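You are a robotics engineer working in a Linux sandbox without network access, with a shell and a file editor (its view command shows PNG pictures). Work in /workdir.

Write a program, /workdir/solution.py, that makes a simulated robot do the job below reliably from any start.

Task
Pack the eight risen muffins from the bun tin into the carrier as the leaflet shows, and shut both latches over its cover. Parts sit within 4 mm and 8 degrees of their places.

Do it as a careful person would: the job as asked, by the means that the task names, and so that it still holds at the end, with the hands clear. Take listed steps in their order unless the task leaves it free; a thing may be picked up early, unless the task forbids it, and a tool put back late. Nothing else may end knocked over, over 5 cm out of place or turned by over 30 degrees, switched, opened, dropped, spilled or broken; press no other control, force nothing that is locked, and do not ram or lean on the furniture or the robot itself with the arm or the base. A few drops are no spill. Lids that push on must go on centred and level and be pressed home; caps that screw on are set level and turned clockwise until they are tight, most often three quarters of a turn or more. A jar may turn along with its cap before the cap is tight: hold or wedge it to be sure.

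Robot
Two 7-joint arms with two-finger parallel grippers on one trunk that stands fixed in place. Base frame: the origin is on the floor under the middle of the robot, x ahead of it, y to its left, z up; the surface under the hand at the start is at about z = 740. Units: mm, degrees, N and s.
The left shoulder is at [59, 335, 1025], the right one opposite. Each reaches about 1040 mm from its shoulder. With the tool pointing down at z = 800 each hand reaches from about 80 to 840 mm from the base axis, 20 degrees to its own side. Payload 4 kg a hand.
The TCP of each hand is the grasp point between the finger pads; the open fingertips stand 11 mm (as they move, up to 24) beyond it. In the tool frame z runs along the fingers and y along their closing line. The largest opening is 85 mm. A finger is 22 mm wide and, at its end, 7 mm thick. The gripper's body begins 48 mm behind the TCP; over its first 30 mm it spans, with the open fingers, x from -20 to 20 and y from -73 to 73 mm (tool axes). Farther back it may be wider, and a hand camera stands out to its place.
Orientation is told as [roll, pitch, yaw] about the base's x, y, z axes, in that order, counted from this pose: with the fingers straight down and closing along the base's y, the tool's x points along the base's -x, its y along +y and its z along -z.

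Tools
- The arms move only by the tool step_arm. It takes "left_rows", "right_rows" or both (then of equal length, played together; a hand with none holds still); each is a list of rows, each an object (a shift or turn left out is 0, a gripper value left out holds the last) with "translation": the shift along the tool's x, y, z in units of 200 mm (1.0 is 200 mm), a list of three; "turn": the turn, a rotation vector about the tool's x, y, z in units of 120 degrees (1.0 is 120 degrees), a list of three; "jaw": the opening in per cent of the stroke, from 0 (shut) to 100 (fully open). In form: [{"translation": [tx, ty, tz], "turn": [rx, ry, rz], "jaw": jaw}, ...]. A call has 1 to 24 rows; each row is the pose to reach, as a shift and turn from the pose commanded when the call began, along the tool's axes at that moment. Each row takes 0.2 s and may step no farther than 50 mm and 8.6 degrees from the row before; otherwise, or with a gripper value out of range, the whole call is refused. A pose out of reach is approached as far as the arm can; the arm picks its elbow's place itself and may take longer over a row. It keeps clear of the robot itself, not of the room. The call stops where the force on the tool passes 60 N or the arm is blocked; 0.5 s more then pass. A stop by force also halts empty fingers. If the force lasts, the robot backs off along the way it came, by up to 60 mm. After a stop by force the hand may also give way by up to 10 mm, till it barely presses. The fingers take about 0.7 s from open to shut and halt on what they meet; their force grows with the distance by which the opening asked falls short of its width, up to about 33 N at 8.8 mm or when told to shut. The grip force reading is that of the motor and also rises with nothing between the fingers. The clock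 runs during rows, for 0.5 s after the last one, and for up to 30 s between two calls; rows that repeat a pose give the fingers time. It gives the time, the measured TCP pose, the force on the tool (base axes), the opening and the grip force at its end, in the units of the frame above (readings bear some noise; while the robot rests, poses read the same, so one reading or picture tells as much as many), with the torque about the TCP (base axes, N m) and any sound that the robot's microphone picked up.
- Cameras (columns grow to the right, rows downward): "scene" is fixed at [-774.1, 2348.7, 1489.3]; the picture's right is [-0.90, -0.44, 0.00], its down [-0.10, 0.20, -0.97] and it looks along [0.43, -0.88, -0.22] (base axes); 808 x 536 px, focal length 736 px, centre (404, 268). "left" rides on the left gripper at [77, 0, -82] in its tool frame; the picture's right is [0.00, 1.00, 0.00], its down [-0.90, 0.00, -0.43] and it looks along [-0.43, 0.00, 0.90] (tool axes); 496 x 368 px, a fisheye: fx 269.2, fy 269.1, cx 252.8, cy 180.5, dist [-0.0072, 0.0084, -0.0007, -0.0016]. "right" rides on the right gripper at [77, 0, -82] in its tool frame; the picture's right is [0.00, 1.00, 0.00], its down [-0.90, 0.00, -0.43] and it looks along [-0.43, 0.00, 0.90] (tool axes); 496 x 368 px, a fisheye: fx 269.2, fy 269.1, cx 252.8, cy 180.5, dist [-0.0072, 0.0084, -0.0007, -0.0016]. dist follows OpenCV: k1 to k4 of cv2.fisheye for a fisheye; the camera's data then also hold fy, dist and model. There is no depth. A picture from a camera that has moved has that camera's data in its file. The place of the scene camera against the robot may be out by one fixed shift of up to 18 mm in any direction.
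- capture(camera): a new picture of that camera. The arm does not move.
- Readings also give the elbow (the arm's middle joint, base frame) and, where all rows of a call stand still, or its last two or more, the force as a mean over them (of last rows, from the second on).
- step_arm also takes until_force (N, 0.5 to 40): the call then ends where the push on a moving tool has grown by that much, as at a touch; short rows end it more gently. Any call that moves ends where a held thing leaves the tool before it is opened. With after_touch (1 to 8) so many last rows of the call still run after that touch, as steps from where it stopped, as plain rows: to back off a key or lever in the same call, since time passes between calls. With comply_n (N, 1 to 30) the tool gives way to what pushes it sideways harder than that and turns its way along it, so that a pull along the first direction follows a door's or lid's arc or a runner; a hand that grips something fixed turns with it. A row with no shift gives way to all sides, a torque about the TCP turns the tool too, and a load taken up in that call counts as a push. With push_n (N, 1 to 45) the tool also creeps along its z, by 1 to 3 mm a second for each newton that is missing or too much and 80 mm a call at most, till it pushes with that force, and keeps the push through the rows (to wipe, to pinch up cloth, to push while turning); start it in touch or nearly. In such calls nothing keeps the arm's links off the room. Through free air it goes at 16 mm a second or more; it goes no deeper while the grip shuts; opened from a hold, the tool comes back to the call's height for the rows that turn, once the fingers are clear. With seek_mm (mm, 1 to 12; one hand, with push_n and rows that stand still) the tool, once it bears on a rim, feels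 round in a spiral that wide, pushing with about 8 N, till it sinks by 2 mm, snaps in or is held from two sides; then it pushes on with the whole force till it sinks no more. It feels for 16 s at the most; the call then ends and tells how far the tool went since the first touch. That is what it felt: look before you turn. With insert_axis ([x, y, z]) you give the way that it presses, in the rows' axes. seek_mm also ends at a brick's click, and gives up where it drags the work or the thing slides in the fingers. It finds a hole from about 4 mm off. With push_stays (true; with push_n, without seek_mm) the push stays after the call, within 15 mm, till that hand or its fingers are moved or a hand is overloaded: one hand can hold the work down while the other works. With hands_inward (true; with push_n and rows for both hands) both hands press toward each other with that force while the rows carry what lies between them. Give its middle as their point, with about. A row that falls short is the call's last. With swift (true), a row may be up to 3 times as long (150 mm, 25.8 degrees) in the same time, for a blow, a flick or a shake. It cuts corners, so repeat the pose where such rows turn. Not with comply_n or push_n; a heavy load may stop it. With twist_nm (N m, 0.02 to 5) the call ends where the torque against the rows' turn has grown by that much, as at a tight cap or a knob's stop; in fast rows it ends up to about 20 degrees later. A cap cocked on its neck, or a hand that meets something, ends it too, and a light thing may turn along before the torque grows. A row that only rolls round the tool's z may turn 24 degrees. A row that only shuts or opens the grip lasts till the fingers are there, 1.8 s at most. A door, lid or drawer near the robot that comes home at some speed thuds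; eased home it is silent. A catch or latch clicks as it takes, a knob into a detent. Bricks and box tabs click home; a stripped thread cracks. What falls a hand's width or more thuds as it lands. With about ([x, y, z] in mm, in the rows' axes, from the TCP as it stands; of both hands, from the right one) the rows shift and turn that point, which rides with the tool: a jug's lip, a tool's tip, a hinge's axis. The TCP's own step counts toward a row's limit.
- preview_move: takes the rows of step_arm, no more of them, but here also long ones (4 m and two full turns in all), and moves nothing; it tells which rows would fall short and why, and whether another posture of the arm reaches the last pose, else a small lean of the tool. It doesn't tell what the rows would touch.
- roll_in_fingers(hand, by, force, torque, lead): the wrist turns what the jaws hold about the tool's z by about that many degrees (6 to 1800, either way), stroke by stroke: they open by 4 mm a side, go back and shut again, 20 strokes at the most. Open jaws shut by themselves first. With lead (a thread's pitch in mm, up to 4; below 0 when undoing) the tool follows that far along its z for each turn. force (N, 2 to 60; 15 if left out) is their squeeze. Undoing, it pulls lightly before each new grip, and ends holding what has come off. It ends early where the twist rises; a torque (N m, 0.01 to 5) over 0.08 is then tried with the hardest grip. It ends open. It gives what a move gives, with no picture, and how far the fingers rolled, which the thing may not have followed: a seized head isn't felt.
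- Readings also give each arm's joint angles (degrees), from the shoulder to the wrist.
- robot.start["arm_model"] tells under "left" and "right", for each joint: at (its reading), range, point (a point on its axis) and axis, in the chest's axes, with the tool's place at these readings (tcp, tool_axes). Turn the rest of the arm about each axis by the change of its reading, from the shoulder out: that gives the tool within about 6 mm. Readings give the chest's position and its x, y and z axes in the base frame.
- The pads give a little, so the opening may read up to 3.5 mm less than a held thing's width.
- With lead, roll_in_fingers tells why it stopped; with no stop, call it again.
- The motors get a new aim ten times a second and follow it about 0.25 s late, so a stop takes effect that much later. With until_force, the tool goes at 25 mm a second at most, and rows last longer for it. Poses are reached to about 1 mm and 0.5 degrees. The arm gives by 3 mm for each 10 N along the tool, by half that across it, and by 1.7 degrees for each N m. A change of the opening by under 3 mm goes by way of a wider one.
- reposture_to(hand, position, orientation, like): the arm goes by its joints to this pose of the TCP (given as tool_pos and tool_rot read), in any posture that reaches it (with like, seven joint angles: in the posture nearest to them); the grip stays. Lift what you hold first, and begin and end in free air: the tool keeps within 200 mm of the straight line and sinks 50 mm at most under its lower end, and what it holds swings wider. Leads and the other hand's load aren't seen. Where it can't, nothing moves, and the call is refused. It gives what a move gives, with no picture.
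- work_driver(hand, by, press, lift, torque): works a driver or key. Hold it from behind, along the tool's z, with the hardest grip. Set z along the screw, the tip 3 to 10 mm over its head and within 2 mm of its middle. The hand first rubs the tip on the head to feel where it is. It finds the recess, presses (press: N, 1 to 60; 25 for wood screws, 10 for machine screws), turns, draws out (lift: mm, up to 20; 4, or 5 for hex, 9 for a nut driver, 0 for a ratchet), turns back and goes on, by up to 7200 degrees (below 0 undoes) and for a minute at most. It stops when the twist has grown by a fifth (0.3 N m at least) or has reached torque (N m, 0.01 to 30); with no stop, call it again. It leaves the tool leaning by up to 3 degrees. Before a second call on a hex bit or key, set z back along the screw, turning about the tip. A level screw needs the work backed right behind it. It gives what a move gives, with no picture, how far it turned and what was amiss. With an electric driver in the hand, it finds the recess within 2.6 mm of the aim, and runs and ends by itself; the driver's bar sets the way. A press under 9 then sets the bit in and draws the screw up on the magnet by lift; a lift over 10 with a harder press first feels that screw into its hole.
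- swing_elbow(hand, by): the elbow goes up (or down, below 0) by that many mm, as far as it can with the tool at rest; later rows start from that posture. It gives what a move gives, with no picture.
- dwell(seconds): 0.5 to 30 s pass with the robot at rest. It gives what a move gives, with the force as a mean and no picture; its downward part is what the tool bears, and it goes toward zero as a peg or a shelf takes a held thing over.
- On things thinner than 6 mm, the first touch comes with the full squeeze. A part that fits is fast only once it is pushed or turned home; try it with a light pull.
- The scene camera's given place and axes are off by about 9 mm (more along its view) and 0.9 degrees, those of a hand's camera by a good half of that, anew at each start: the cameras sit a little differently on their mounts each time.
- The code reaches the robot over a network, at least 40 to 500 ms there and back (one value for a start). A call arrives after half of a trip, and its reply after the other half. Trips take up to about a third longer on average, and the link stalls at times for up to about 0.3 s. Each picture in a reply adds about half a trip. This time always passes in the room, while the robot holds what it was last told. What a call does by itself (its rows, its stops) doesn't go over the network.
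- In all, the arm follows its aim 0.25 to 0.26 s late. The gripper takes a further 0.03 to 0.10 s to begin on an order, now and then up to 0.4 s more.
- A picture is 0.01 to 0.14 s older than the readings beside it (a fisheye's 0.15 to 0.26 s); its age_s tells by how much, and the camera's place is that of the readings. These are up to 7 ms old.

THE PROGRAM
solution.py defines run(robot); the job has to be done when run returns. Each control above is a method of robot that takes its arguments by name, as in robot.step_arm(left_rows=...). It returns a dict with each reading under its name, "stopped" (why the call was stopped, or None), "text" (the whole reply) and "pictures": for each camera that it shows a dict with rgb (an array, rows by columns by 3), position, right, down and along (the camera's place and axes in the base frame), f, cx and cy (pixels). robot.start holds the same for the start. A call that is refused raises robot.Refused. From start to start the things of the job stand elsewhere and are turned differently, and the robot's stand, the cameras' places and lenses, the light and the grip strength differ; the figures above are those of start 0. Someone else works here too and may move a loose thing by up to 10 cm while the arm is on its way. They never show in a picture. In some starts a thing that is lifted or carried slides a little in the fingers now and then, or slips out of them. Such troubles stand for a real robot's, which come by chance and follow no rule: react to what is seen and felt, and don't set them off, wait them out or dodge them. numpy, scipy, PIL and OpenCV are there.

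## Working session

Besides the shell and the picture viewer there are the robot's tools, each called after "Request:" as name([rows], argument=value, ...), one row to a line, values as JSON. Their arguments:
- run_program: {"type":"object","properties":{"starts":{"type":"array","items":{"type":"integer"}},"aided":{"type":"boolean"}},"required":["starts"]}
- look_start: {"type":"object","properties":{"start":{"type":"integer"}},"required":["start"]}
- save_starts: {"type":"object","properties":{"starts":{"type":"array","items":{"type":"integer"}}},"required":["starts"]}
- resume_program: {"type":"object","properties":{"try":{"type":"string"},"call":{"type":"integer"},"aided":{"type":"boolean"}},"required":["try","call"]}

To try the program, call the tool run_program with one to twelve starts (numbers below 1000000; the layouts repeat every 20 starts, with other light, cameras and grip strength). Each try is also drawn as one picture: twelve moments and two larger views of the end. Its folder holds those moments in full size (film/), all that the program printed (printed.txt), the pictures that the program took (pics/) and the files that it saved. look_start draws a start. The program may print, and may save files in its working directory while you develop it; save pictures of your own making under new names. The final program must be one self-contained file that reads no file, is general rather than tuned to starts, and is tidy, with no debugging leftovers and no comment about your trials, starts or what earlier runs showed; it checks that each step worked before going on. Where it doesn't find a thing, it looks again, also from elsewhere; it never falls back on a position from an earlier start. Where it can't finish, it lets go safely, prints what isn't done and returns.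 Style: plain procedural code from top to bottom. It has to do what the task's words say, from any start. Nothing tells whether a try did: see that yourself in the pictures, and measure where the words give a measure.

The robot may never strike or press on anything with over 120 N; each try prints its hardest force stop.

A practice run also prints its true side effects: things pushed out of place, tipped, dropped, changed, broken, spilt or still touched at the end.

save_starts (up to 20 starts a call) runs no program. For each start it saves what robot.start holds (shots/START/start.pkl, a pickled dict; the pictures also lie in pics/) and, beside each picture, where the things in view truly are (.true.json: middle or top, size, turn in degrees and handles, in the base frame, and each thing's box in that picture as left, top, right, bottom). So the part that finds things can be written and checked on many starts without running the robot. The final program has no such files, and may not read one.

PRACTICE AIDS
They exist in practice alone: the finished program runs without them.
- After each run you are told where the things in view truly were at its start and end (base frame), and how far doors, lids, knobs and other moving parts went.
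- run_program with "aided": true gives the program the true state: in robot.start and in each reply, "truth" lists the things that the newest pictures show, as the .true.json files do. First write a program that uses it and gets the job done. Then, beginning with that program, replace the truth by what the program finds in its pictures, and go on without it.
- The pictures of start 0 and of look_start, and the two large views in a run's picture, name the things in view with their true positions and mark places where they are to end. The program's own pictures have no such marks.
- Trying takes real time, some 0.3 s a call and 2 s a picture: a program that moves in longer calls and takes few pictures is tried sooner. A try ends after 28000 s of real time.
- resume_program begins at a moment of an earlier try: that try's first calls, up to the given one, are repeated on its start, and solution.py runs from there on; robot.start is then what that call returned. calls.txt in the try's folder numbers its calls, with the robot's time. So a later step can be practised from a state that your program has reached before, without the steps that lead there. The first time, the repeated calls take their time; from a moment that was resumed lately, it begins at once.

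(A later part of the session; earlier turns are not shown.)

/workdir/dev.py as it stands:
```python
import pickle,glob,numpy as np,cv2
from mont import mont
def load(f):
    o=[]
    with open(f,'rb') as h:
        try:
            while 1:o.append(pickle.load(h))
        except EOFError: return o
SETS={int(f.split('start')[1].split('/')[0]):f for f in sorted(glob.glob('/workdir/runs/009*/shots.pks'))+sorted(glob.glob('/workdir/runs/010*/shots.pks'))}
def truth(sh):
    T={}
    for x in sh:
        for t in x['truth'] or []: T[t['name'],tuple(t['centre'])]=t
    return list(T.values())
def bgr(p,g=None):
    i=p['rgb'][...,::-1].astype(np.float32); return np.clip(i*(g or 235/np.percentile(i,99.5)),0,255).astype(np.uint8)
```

```bash
cd /workdir; cat proto.py; cat proto_lib.py; cat t6.py; cat t7.py; cat mont.py; cat summ.py; ls runs; python -c "
import pickle
d=pickle.load(open('shots/0/start.pkl','rb'))
print(d.keys()); print(d['arm_model']); print(d['text'][:1500])"; cat shots/0/pics/*scene.true.json | head -c 5000
```

```text
SH=np.array([59,-335,1025.])
def tip(g): return np.interp(g,[0,13,34,53,59,85],[23.9,24.3,23.1,20.3,19.2,10.9])
def az(p): return np.degrees(np.arctan2(p[1]-SH[1],p[0]-SH[0]))
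def wd(p,e): return np.linalg.norm(np.array(p)-309.5*rot(*e)[:,2]-SH)
h='right'
def trim(p,e=None):
    for _ in range(3):
        d=np.array(p)-pose(h)[0]
        if np.abs(d).max()<0.6: break
        goto(h,S.cmd[h][0]+d)
def down(dz,F=3,step=1.0): return goto(h,S.cmd[h][0]-[0,0,dz],step=step,until_force=F)
def up(dz,**k): return goto(h,S.cmd[h][0]+[0,0,dz],**k)
def jaw(mm): return goto(h,S.cmd[h][0],jaw=mm/85*100,hold=3)
def deck(p,a,z0,B,z1,pitch):
    yaw=az(p)-60; e=(0,pitch,yaw)
    goto(h,[*p,900],e,jaw=100,hold=1); snap(h)
    goto(h,[*p,z0+40],jaw=55); trim([*p,z0+40]); down(40,5,5); jaw(0); snap(h)
    up(30); snap(h)
    goto(h,[*p,z1+70]); e=(0,pitch,yaw+(B[2]-a+45)%90-45)
    goto(h,[*B[:2],z1+70],e,hold=1); snap(h)
    goto(h,[*B[:2],z1+28],hold=1); trim([*B[:2],z1+28]); snap(h)
    down(16,3,2); trim([*B[:2],z1+12]); down(22); snap(h); jaw(45); up(110,jaw=100,hold=1); snap(h)
def muffin(m,ring,zd):
    p=np.array(m['centre'][:2]); z=m['foot_top_z'][0]
    yaw=az(p)-180; pitch=0
    while wd([*p,z+40],(0,pitch,yaw))>705: pitch+=2
    while wd([*p,z+40],(0,pitch,yaw))<258: pitch-=2
    if z>741: yaw=45+90*round((yaw-45)/90)
    e=(0,pitch,yaw); zt=rot(*e)[:,2]
    rim=np.array([*p,z+22]); g=rim-zt*14
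    print('MUFFIN',m['name'],p,e)
    goto(h,g+[0,0,90],e,jaw=100,hold=1); snap(h)
    goto(h,g+[0,0,25],jaw=80); trim(g+[0,0,25]); down(25,5,5); jaw(49); snap(h)
    up(max(60,zd-z+45))
    t=np.array([*ring,zd+22]); yaw=az(ring)-180; e=(0,pitch,yaw); g=t-rot(*e)[:,2]*14
    goto(h,g+[0,0,45],e,hold=1); snap(h)
    goto(h,g+[0,0,12]); trim(g+[0,0,12]); down(20,2); jaw(66); up(100); jaw(85); snap(h)
def run(robot):
    init(robot)
    goto('left',[280,560,1060],[0,0,90]); 
    B=(439.6,-151.2,80.9)
    deck((280.9,-430),-0.85,778,B,781,10)
    a=np.radians(B[2]); u=np.array([np.cos(a),np.sin(a)]); v=np.array([-u[1],u[0]])
    ring=lambda i,j:np.array(B[:2])+40*i*u+40*j*v
    for m,r in zip(T('yellow muffin')+T('red muffin'),[(-1,1),(1,-1),(1,1),(-1,-1)]): muffin(m,ring(*r),746)
    deck((479.5,-391.7),4.33,824,B,830,0)
    for m,r in zip(T('pink muffin')+T('green muffin'),[(-1,1),(1,-1),(1,1),(-1,-1)]): muffin(m,ring(*r),796)
SH=np.array([59,-335,1025.])
def tip(g): return np.interp(g,[0,13,34,53,59,85],[23.9,24.3,23.1,20.3,19.2,10.9])
def az(p): return np.degrees(np.arctan2(p[1]-SH[1],p[0]-SH[0]))
def wd(p,e): return np.linalg.norm(np.array(p)-309.5*rot(*e)[:,2]-SH)
h='right'
def trim(p,e=None):
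    for _ in range(3):
        d=np.array(p)-pose(h)[0]
        if np.abs(d).max()<0.6: break
        goto(h,S.cmd[h][0]+d)
def down(dz,F=3,step=1.0): return goto(h,S.cmd[h][0]-[0,0,dz],step=step,until_force=F)
def up(dz,**k): return goto(h,S.cmd[h][0]+[0,0,dz],**k)
def jaw(mm): return goto(h,S.cmd[h][0],jaw=mm/85*100,hold=3)
def deck(p,a,z0,B,z1,pitch):
    yaw=az(p)-60; e=(0,pitch,yaw)
    goto(h,[*p,900],e,jaw=100,hold=1); snap(h)
    goto(h,[*p,z0+40],jaw=55); trim([*p,z0+40]); down(40,5,5); jaw(0); snap(h)
    up(30); snap(h)
    goto(h,[*p,z1+70]); e=(0,pitch,yaw+(B[2]-a+45)%90-45)
    goto(h,[*B[:2],z1+70],e,hold=1); snap(h)
    goto(h,[*B[:2],z1+28],hold=1); trim([*B[:2],z1+28]); snap(h)
    down(16,3,2); trim([*B[:2],z1+12]); down(22); snap(h); jaw(45); up(110,jaw=100,hold=1); snap(h)
def muffin(m,ring,zd):
    p=np.array(m['centre'][:2]); z=m['foot_top_z'][0]
    yaw=az(p)-180; pitch=0
    while wd([*p,z+40],(0,pitch,yaw))>705: pitch+=2
    while wd([*p,z+40],(0,pitch,yaw))<258: pitch-=2
    if z>741: yaw=45+90*round((yaw-45)/90)
    e=(0,pitch,yaw); zt=rot(*e)[:,2]
    rim=np.array([*p,z+22]); g=rim-zt*14
    print('MUFFIN',m['name'],p,e)
    goto(h,g+[0,0,90],e,jaw=100,hold=1); snap(h)
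    goto(h,g+[0,0,25],jaw=80); trim(g+[0,0,25]); down(25,5,5); jaw(49); snap(h)
    up(max(60,zd-z+45))
    t=np.array([*ring,zd+22]); yaw=az(ring)-180; e=(0,pitch,yaw); g=t-rot(*e)[:,2]*14
    goto(h,g+[0,0,45],e,hold=1); snap(h)
    goto(h,g+[0,0,12]); trim(g+[0,0,12]); down(20,2); jaw(66); up(100); jaw(85); snap(h)
from t4 import *
XY=np.eye(6)[:,:2]*10; XYZ=np.eye(6)[:,:3]*10
mounts=pickle.load(open('mounts.pkl','rb')); ims=[]
def draw(v,n,q,half=60,sc=3):
    pts,px,nm,_=edges(v,n,q,3); c=project(v,put(SHAPES[n][1].mean(0),q))
    im=bgr(v); M=np.array([[sc,0,sc*(half-c[0])],[0,sc,sc*(half-c[1])]]); im=cv2.warpAffine(im,M,(2*half*sc,)*2,flags=cv2.INTER_CUBIC)
    for p in px[::2]: cv2.circle(im,tuple((M@[*p,1]).round().astype(int)),1,(255,255,255),-1)
    for p in project(v,put(pts,q))[1::2]: cv2.circle(im,tuple((M@[*p,1]).round().astype(int)),1,(255,0,0),-1)
    return im
for s in (5,7):
    sh,V,T=prep(s); S.mount=mounts[s]
    for x,v in zip(sh,V):
        n=v['tag'].replace('small ','').replace(' muffin','')
        if n not in COLOURS: continue
        t=min(tr(T,n),key=lambda t:np.hypot(*(x['pose'][0][:2]-t['centre'][:2]))); q=np.r_[t['centre'][:2],t['foot_top_z'][0],0,0,0]
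        q,_,sup=fit(n,q,[v],XY); ims.append(draw(v,n,q))
sh,V=old('006')
for k,(x,v) in enumerate(zip(sh,V)):
    if 51<x['gap']<56:
        t=min([t for t in x['truth'] if 'muffin' in t['name']],key=lambda t:np.linalg.norm(x['pose'][0]-t['centre']))
        n=t['name'].split()[1]; q=np.r_[t['centre'][:2],t['centre'][2]-16.3,0,0,0]
        if np.linalg.norm(x['pose'][0]-t['centre'])>40: continue
        R=rot(x['pose'][1]); ax=np.r_[R[:2,0],0,0,0,0]*10
        q1,_,sup=fit(n,q,[v],XY); q2,_,sup2=fit(n,q,[v],XYZ)
        print(k,n,x['pose'][1].round(),t.get('tilt'),(R.T@(q1-q)[:3]).round(1),round(sup,2),(R.T@(q2-q)[:3]).round(1),round(sup2,2))
        if k%2==1 and len(ims)<15: ims.append(draw(v,n,q,90,2))
mont(ims,5,'v/a.png')
from t4 import *
sh,V=old('008'); ims=[bgr(V[k]) for k in (0,1,2,3,4,7)]
mont(ims,3,'v/a.png',1.3)
mounts=pickle.load(open('mounts.pkl','rb')); ims=[];lab=[]
for s in range(20):
    d=pickle.load(open(f'shots/{s}/start.pkl','rb')); S.mount=mounts.get(s,np.zeros(6))
    V=[make_view(d['pictures']['right'],(np.array(d['right_tool_pos']),np.array(d['right_tool_rot'])),85)]
    T=[]
    import json
    for c in ['scene','left','right']: T+=json.load(open(f'shots/{s}/pics/000_{c}.true.json'))['things']
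    if s in SETS: sh,W,T2=prep(s); T=T+T2; S.mount=mounts[s]; V+=W
    L=[t for t in T if 'leaflet' in t['name']]
    if not L: print(s,'none'); c=np.array([{8:760,9:725,17:775}.get(s,750),-150]); a=0
    else: c=np.array(L[0]['centre'][:2]); a=np.radians(L[0]['yaw']+90)
    n=np.array([np.cos(a),np.sin(a),0]); t=np.array([-n[1],n[0],0]); up=n*np.sin(.47)+UP*np.cos(.47)
    g,h=np.meshgrid(np.arange(220,-220,-1.1),np.arange(305,-10,-1.1)); P=np.r_[c,740]-96*n+g[...,None]*t+h[...,None]*up
    tot=0;wt=1e-9
    for v in V:
        px=project(v,P); r=P-camera(v)[0]; w=sample(v['seen'],px)*(np.abs(r@np.cross(t,up))/np.linalg.norm(r,axis=-1)**3*1e5)**6
        tot=tot+w[...,None]*sample(v['rgb'],px); wt=wt+w
    ims.append(bgr({'rgb':tot/wt[...,None]})); lab.append(s)
mont(ims,5,'v/b.png',1,lab)
import sys,cv2,numpy as np
def mont(files,cols,out,scale=1,labels=None):
    ims=[cv2.imread(f) if isinstance(f,str) else f for f in files]
    ims=[cv2.resize(i,None,fx=scale,fy=scale,interpolation=cv2.INTER_CUBIC if scale>1 else cv2.INTER_AREA) for i in ims]
    h=max(i.shape[0] for i in ims);w=max(i.shape[1] for i in ims)
    rows=(len(ims)+cols-1)//cols
    M=np.zeros((rows*h,cols*w,3),np.uint8)
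    for k,i in enumerate(ims):
        if i.ndim==2: i=cv2.cvtColor(i,cv2.COLOR_GRAY2BGR)
        i=i.copy()
        if labels: cv2.putText(i,str(labels[k]),(3,14),0,0.5,(0,255,255),1)
        M[k//cols*h:k//cols*h+i.shape[0],k%cols*w:k%cols*w+i.shape[1]]=i
    cv2.imwrite(out,M)
if __name__=='__main__':
    f=sys.argv[4:]
    mont(f,int(sys.argv[2]),sys.argv[1],float(sys.argv[3]),[x[-28:] for x in f])
import json,pickle,sys
for s in range(20):
    T={}
    for c in ['scene','left','right']:
        for t in json.load(open(f'shots/{s}/pics/000_{c}.true.json'))['things']:
            T[(t['name'],tuple(t['centre']))]=t
    d=pickle.load(open(f'shots/{s}/start.pkl','rb'))
    print('==',s,d['left_tool_pos'],d['left_tool_rot'],d['right_tool_pos'],d['right_tool_rot'],d['chest position'],d['pictures']['scene']['position'])
    for k in sorted(T):
        t=T[k]
        print('  ',t['name'],t['centre'],t.get('size',''),t.get('yaw',''),t.get('foot_top_z',''),{a:b for a,b in t.items() if a not in('name','centre','size','yaw','foot_top_z','box','tilt')} or '')
002_start2
003_start0
004_start0
005_start0
006_start0
007_start0
008_start0
009_start1
009_start2
009_start3
009_start4
010_start10
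010_start11
010_start12
010_start14
010_start15
010_start16
010_start18
010_start19
010_start3
010_start5
010_start6
010_start7
011_start19
012_start4
dict_keys(['stopped', 'text', 'time_s', 'left_tool_pos', 'left_tool_rot', 'left_ft_force', 'left_torque', 'left_finger_gap', 'left_gripper_force', 'left_joint angles', 'left_elbow', 'right_tool_pos', 'right_tool_rot', 'right_ft_force', 'right_torque', 'right_finger_gap', 'right_gripper_force', 'right_joint angles', 'right_elbow', 'chest position', 'chest axes', 'pictures', 'arm_model'])
{'left': {'at': [-10.15, 24.81, -35.46, 86.57, 14.72, 73.32, 152.94], 'range': [[-175.0, 175.0], [-126.0, 126.0], [-175.0, 175.0], [2.0, 145.0], [-175.0, 175.0], [-117.0, 117.0], [-175.0, 175.0]], 'point': [[60.0, 330.0, -128.4], [59.1, 335.3, 0.0], [144.8, 357.1, 191.0], [229.3, 367.0, 383.5], [404.8, 270.5, 325.2], [495.1, 224.2, 294.8], [495.0, 224.1, 127.4]], 'axis': [[0.0, 0.0, -1.0], [-0.1763, 0.9843, 0.0], [0.4131, 0.074, 0.9077], [0.3747, 0.8946, -0.2435], [0.8533, -0.4355, -0.2869], [0.4546, 0.8907, -0.0001], [0.0, -0.0001, -1.0]], 'slides': [False, False, False, False, False, False, False], 'tcp': [495.0, 224.0, -14.7], 'tool_axes': [[-1.0, -0.0004, 0.0], [-0.0004, 1.0, -0.0001], [0.0, -0.0001, -1.0]]}, 'right': {'at': [-23.5, 31.32, -64.0, 78.43, 27.91, 86.94, 141.63], 'range': [[-175.0, 175.0], [-126.0, 126.0], [-175.0, 175.0], [2.0, 145.0], [-175.0, 175.0], [-117.0, 117.0], [-175.0, 175.0]], 'point': [[60.0, -330.0, -128.4], [57.9, -334.9, 0.0], [155.6, -384.4, 179.7], [252.5, -423.5, 362.4], [412.4, -289.8, 354.6], [495.2, -224.0, 349.1], [495.3, -223.8, 181.6]], 'axis': [[0.0, 0.0, 1.0], [0.3987, 0.9171, 0.0], [-0.4767, 0.2072, -0.8543], [-0.5294, 0.7082, 0.4672], [-0.7831, -0.6197, 0.0519], [-0.6205, 0.7842, -0.0002], [-0.0013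, -0.0007, 1.0]], 'slides': [False, False, False, False, False, False, False], 'tcp': [495.5, -223.6, 39.6], 'tool_axes': [[-1.0, 0.0003, -0.0013], [0.0003, 1.0, 0.0007], [0.0013, 0.0007, -1.0]]}}
time_s: 0.0
left_tool_pos: [495.0, 224.0, 1009.9]
left_tool_rot: [0.0, 0.0, 0.0]
left_ft_force: [-0.3, 0.4, -0.5]
left_torque: [-0.04, 0.0, -0.01]
left_finger_gap: 85.3
left_gripper_force: 0.2
left_joint angles: [-10.2, 24.8, -35.5, 86.6, 14.7, 73.3, 152.9]
left_elbow: [229.1, 367.4, 1409.9]
right_tool_pos: [495.6, -223.6, 1064.5]
right_tool_rot: [0.0, -0.1, 0.0]
right_ft_force: [-0.1, 0.2, 0.2]
right_torque: [0.01, 0.01, 0.02]
right_finger_gap: 85.2
right_gripper_force: 0.2
right_joint angles: [-23.5, 31.3, -64.0, 78.4, 27.9, 86.9, 141.6]
right_elbow: [250.6, -426.4, 1387.3]
chest position: [0.1, 0.0, 1024.9]
chest axes: [[1.0, 0.0004, 0.0], [-0.0004, 1.0, 0.0], [0.0, 0.0, 1.0]]
{"time_s": 0.0, "things": [{"name": "carrier base", "centre": [439.0, -152.0, 751.0], "size": [208.0, 190.0, 23.0], "yaw": 81.0, "tilt": 0, "foot_top_z": [740.0, 763.0], "box": [369, 270, 428, 291]}, {"name": "flat deck", "centre": [280.0, -431.0, 756.0], "size": [156.0, 156.0, 32.0], "yaw": -91.0, "tilt": 0, "foot_top_z": [740.0, 772.0], "box": [458, 263, 488, 277]}, {"name": "legged deck", "centre": [479.0, -392.0, 779.0], "size": [156.0, 156.0, 78.0], "yaw": -86.0, "tilt": 0, "foot_top_z": [740.0, 818.0], "box": [394, 250, 431, 274]}, {"name": "small red muffin", "centre": [297.0, 115.0, 759.0], "size": [54.0, 54.0, 33.0], "yaw": -35.0, "tilt": 0, "foot_top_z": [743.0, 776.0], "box": [396, 294, 412, 303]}, {"name": "small yellow muffin", "centre": [247.0, 286.0, 756.0], "size": [54.0, 54.0, 33.0], "yaw": 131.0, "tilt": 0, "foot_top_z": [740.0, 773.0], "box": [387, 309, 404, 321]}, {"name": "small red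 muffin", "centre": [271.0, -271.0, 756.0], "size": [54.0, 54.0, 33.0], "yaw": 150.0, "tilt": 0, "foot_top_z": [740.0, 773.0]}, {"name": "small yellow muffin", "centre": [443.0, 115.0, 759.0], "size": [54.0, 54.0, 33.0], "yaw": 106.0, "tilt": 0, "foot_top_z": [743.0, 776.0], "box": [360, 290, 375, 298]}, {"name": "small green muffin", "centre": [604.0, 178.0, 756.0], "size": [54.0, 54.0, 33.0], "yaw": -168.0, "tilt": 0, "foot_top_z": [740.0, 773.0], "box": [312, 290, 328, 301]}, {"name": "small pink muffin", "centre": [277.0, -62.0, 756.0], "size": [54.0, 54.0, 33.0], "yaw": -160.0, "tilt": 0, "foot_top_z": [740.0, 773.0], "box": [422, 284, 428, 294]}, {"name": "small green muffin", "centre": [527.0, 59.0, 756.0], "size": [54.0, 54.0, 33.0], "yaw": -77.0, "tilt": 0, "foot_top_z": [740.0, 773.0], "box": [347, 284, 362, 295]}, {"name": "small pink muffin", "centre": [455.0, 277.0, 756.0], "size": [54.0, 54.0, 33.0], "yaw": 122.0, "tilt": 0, "foot_top_z": [740.0, 773.0], "box": [334, 302, 350, 313]}, {"name": "carrier cover", "centre": [421.0, -671.0, 801.0], "size": [188.0, 188.0, 122.0], "yaw": 131.0, "tilt": 0, "foot_top_z": [740.0, 862.0], "box": [456, 230, 480, 261]}, {"name": "sunken muffin", "centre": [370.0, 115.0, 755.0], "size": [54.0, 51.0, 24.0], "yaw": 12.0, "tilt": 0, "foot_top_z": [743.0, 766.0], "box": [378, 293, 394, 300]}, {"name": "bun tin", "centre": [370.0, 115.0, 748.0], "size": [229.0, 229.0, 16.0], "yaw": -90.0, "tilt": 0, "foot_top_z": [740.0, 756.0], "box": [344, 287, 427, 311]}, {"name": "carrier left latch", "centre": [421.0, -265.0, 755.0], "handles": [[419.0, -277.0, 759.0]], "moves": "turns", "axis": [0.99, -0.16, 0.0], "pivot": [423.0, -251.0, 747.0], "now": 65.0, "shut_open": [0.0, 65.0], "box": [412, 270, 423, 274]}, {"name": "carrier leaflet",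 "centre": [705.0, -110.0, 873.0], "size": [420.0, 193.0, 265.0], "yaw": -95.0, "tilt": 0, "foot_top_z": [740.0, 1005.0], "box": [285, 205, 384, 293]}]}
```

View /workdir/start0/pics/000_scene.png

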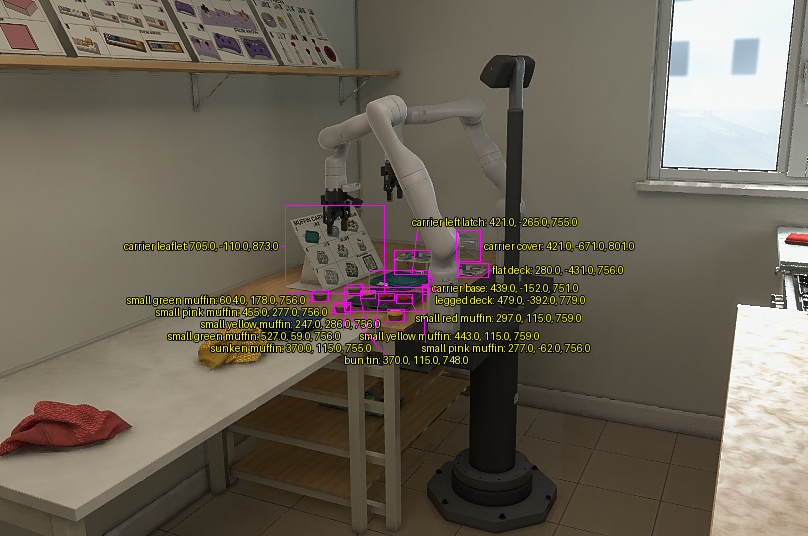

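View /workdir/v/b.png

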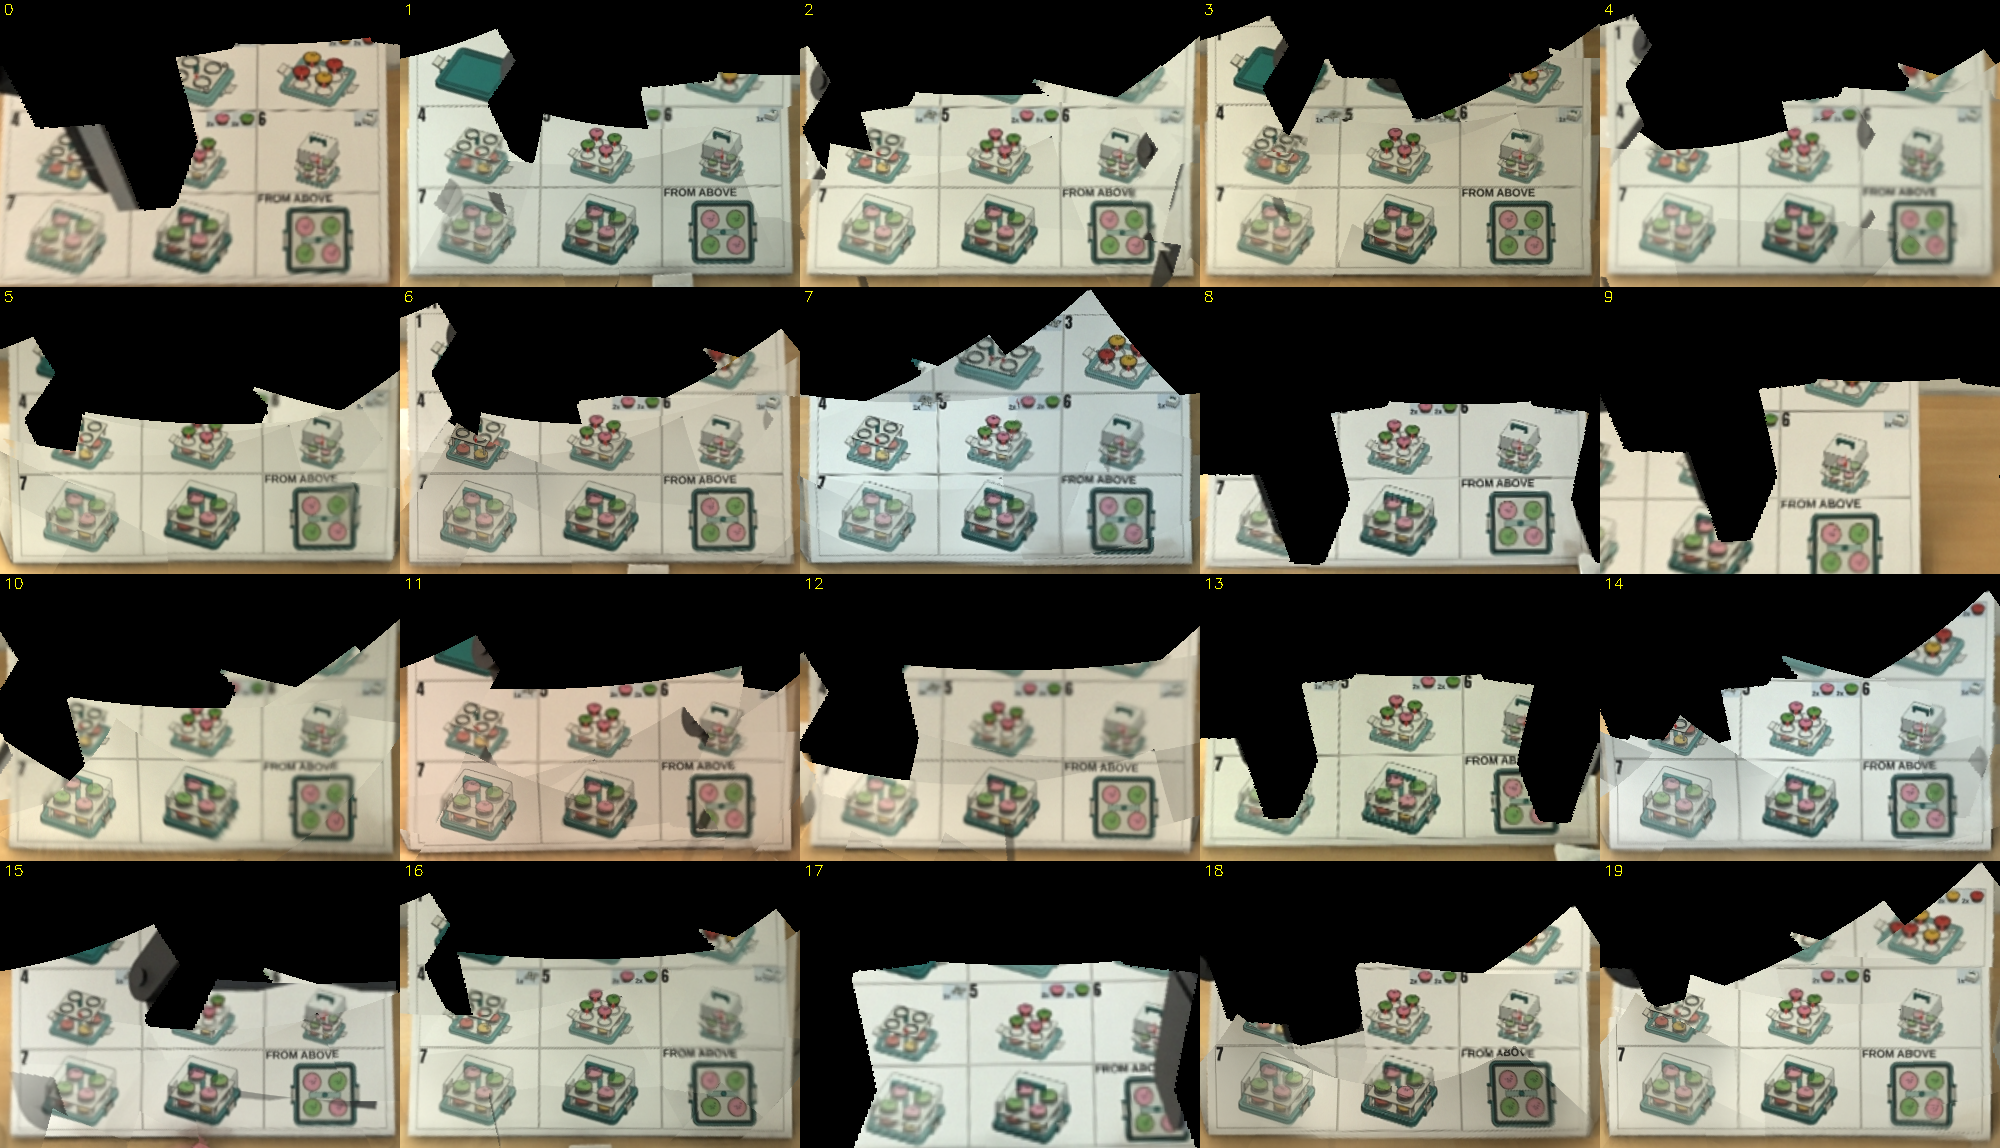

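```bash
cd /workdir; python t6.py | head -30; python - <<'E'
import json,numpy as np
from dev import *
for s in range(20):
    T={}
    for c in ['scene','left','right']:
        for t in json.load(open(f'shots/{s}/pics/000_{c}.true.json'))['things']: T[(t['name'],tuple(t['centre']))]=t
    if s in SETS:
        for t in truth(load(SETS[s])): T[(t['name'],tuple(round(c) for c in t['centre']))]=t
    M=[np.hypot(t['centre'][0]-59,t['centre'][1]+335) for t in T.values() if 'small' in t['name']]
    b=[t for t in T.values() if t['name']=='carrier base'][0]; L=[t for t in T.values() if 'leaflet' in t['name']]
    print(s,int(min(M)),int(max(M)),b['centre'][:2],b['yaw'],L and (L[0]['centre'][:2],L[0]['yaw']))
E
```

```text
8 yellow [  -0.    0. -107.] 0 [ 0.4 -0.6  0. ] 0.78 [ 0.4 -0.6  0. ] 0.78
12 yellow [   0.    0. -135.] 0 [ 1.1 -0.2 -0. ] 0.81 [ 1.1 -0.2  0. ] 0.82
13 yellow [  -0.    0. -153.] 0 [ 1.1  0.  -0. ] 0.38 [ 2.5  0.1 -2.8] 0.53
16 red [   0.    0. -135.] 0 [-0.1 -0.2 -0. ] 0.76 [-0.4 -0.5  0.5] 0.69
17 red [   0.    0. -147.] 0 [ 0.6 -0.2  0. ] 0.4 [ 1.5 -0.4 -1.6] 0.57
20 red [   0.   -6. -163.] 0 [ 1.5  0.1 -0.2] 0.72 [ 1.7  0.2 -0.5] 0.68
21 red [   0.   -6. -162.] 1 [ 1.2  0.3 -0.1] 0.63 [ 1.9 -0.  -1.3] 0.71
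31 pink [  -0.   -0. -129.] 0 [ 0.7 -0.   0. ] 0.68 [ 0.7 -0.   0.1] 0.76
32 pink [   0.    0. -156.] 1 [ 1.1 -0.8  0. ] 0.58 [ 2.3  0.  -2.2] 0.51
35 pink [  -0.    6. -123.] 0 [0.9 0.2 0.1] 0.79 [0.7 0.3 0.3] 0.77
36 pink [  -0.    6. -154.] 0 [ 0.7 -0.   0.1] 0.36 [ 2.7 -0.8 -2.4] 0.54
39 green [   0.   10. -137.] 0 [0.4 0.8 0.1] 0.43 [ 2.1  0.1 -3.1] 0.49
40 green [  -0.   10. -146.] 4 [0.9 0.6 0.2] 0.38 [ 2.1  0.5 -2.2] 0.54
43 green [   0.    0. -140.] 0 [0.4 0.8 0. ] 0.49 [ 0.5  0.9 -0.1] 0.49
44 green [   0.    0. -161.] 0 [-0.4 -0.9 -0. ] 0.27 [ 2.1  0.1 -3.2] 0.56
0 221 748 [439.0, -152.0] 81.0 ([705.0, -110.0], -95.0)
1 276 691 [496.0, -193.0] -174.0 ([741.0, -99.0], -89.0)
2 435 793 [468.0, -202.0] -110.0 ([752.0, -203.0], -93.0)
3 305 766 [461.0, -198.0] -94.0 ([703.0, -122.0], -93.0)
4 236 731 [440.0, -133.0] -97.0 ([706.0, -164.0], -88.0)
5 435 813 [507.0, -204.0] -59.0 ([769.0, -172.0], -89.0)
6 312 651 [451.0, -197.0] -2.0 ([705.0, -154.0], -91.0)
7 365 677 [349.0, -271.0] 18.0 ([712.0, -377.0], -89.0)
8 404 825 [490.0, -117.0] -96.0 ([765.0, -108.0], -90.0)
9 346 712 [462.0, -164.0] -98.0 []
10 474 773 [369.0, -121.0] 93.0 ([757.0, -218.0], -93.0)
11 515 795 [432.0, -122.0] 84.0 ([770.0, -137.0], -97.0)
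12 437 788 [471.0, -267.0] 28.0 ([805.0, -212.0], -94.0)
13 349 810 [443.0, -123.0] -103.0 ([713.0, -194.0], -89.0)
14 455 735 [408.0, -246.0] -87.0 ([750.0, -257.0], -89.0)
15 386 776 [505.0, -161.0] -93.0 ([813.0, -72.0], -90.0)
16 345 797 [456.0, -141.0] 179.0 ([718.0, -160.0], -93.0)
17 358 776 [520.0, -137.0] 96.0 []
18 453 724 [391.0, -266.0] -163.0 ([767.0, -266.0], -84.0)
19 262 696 [439.0, -279.0] -10.0 ([715.0, -273.0], -90.0)
```

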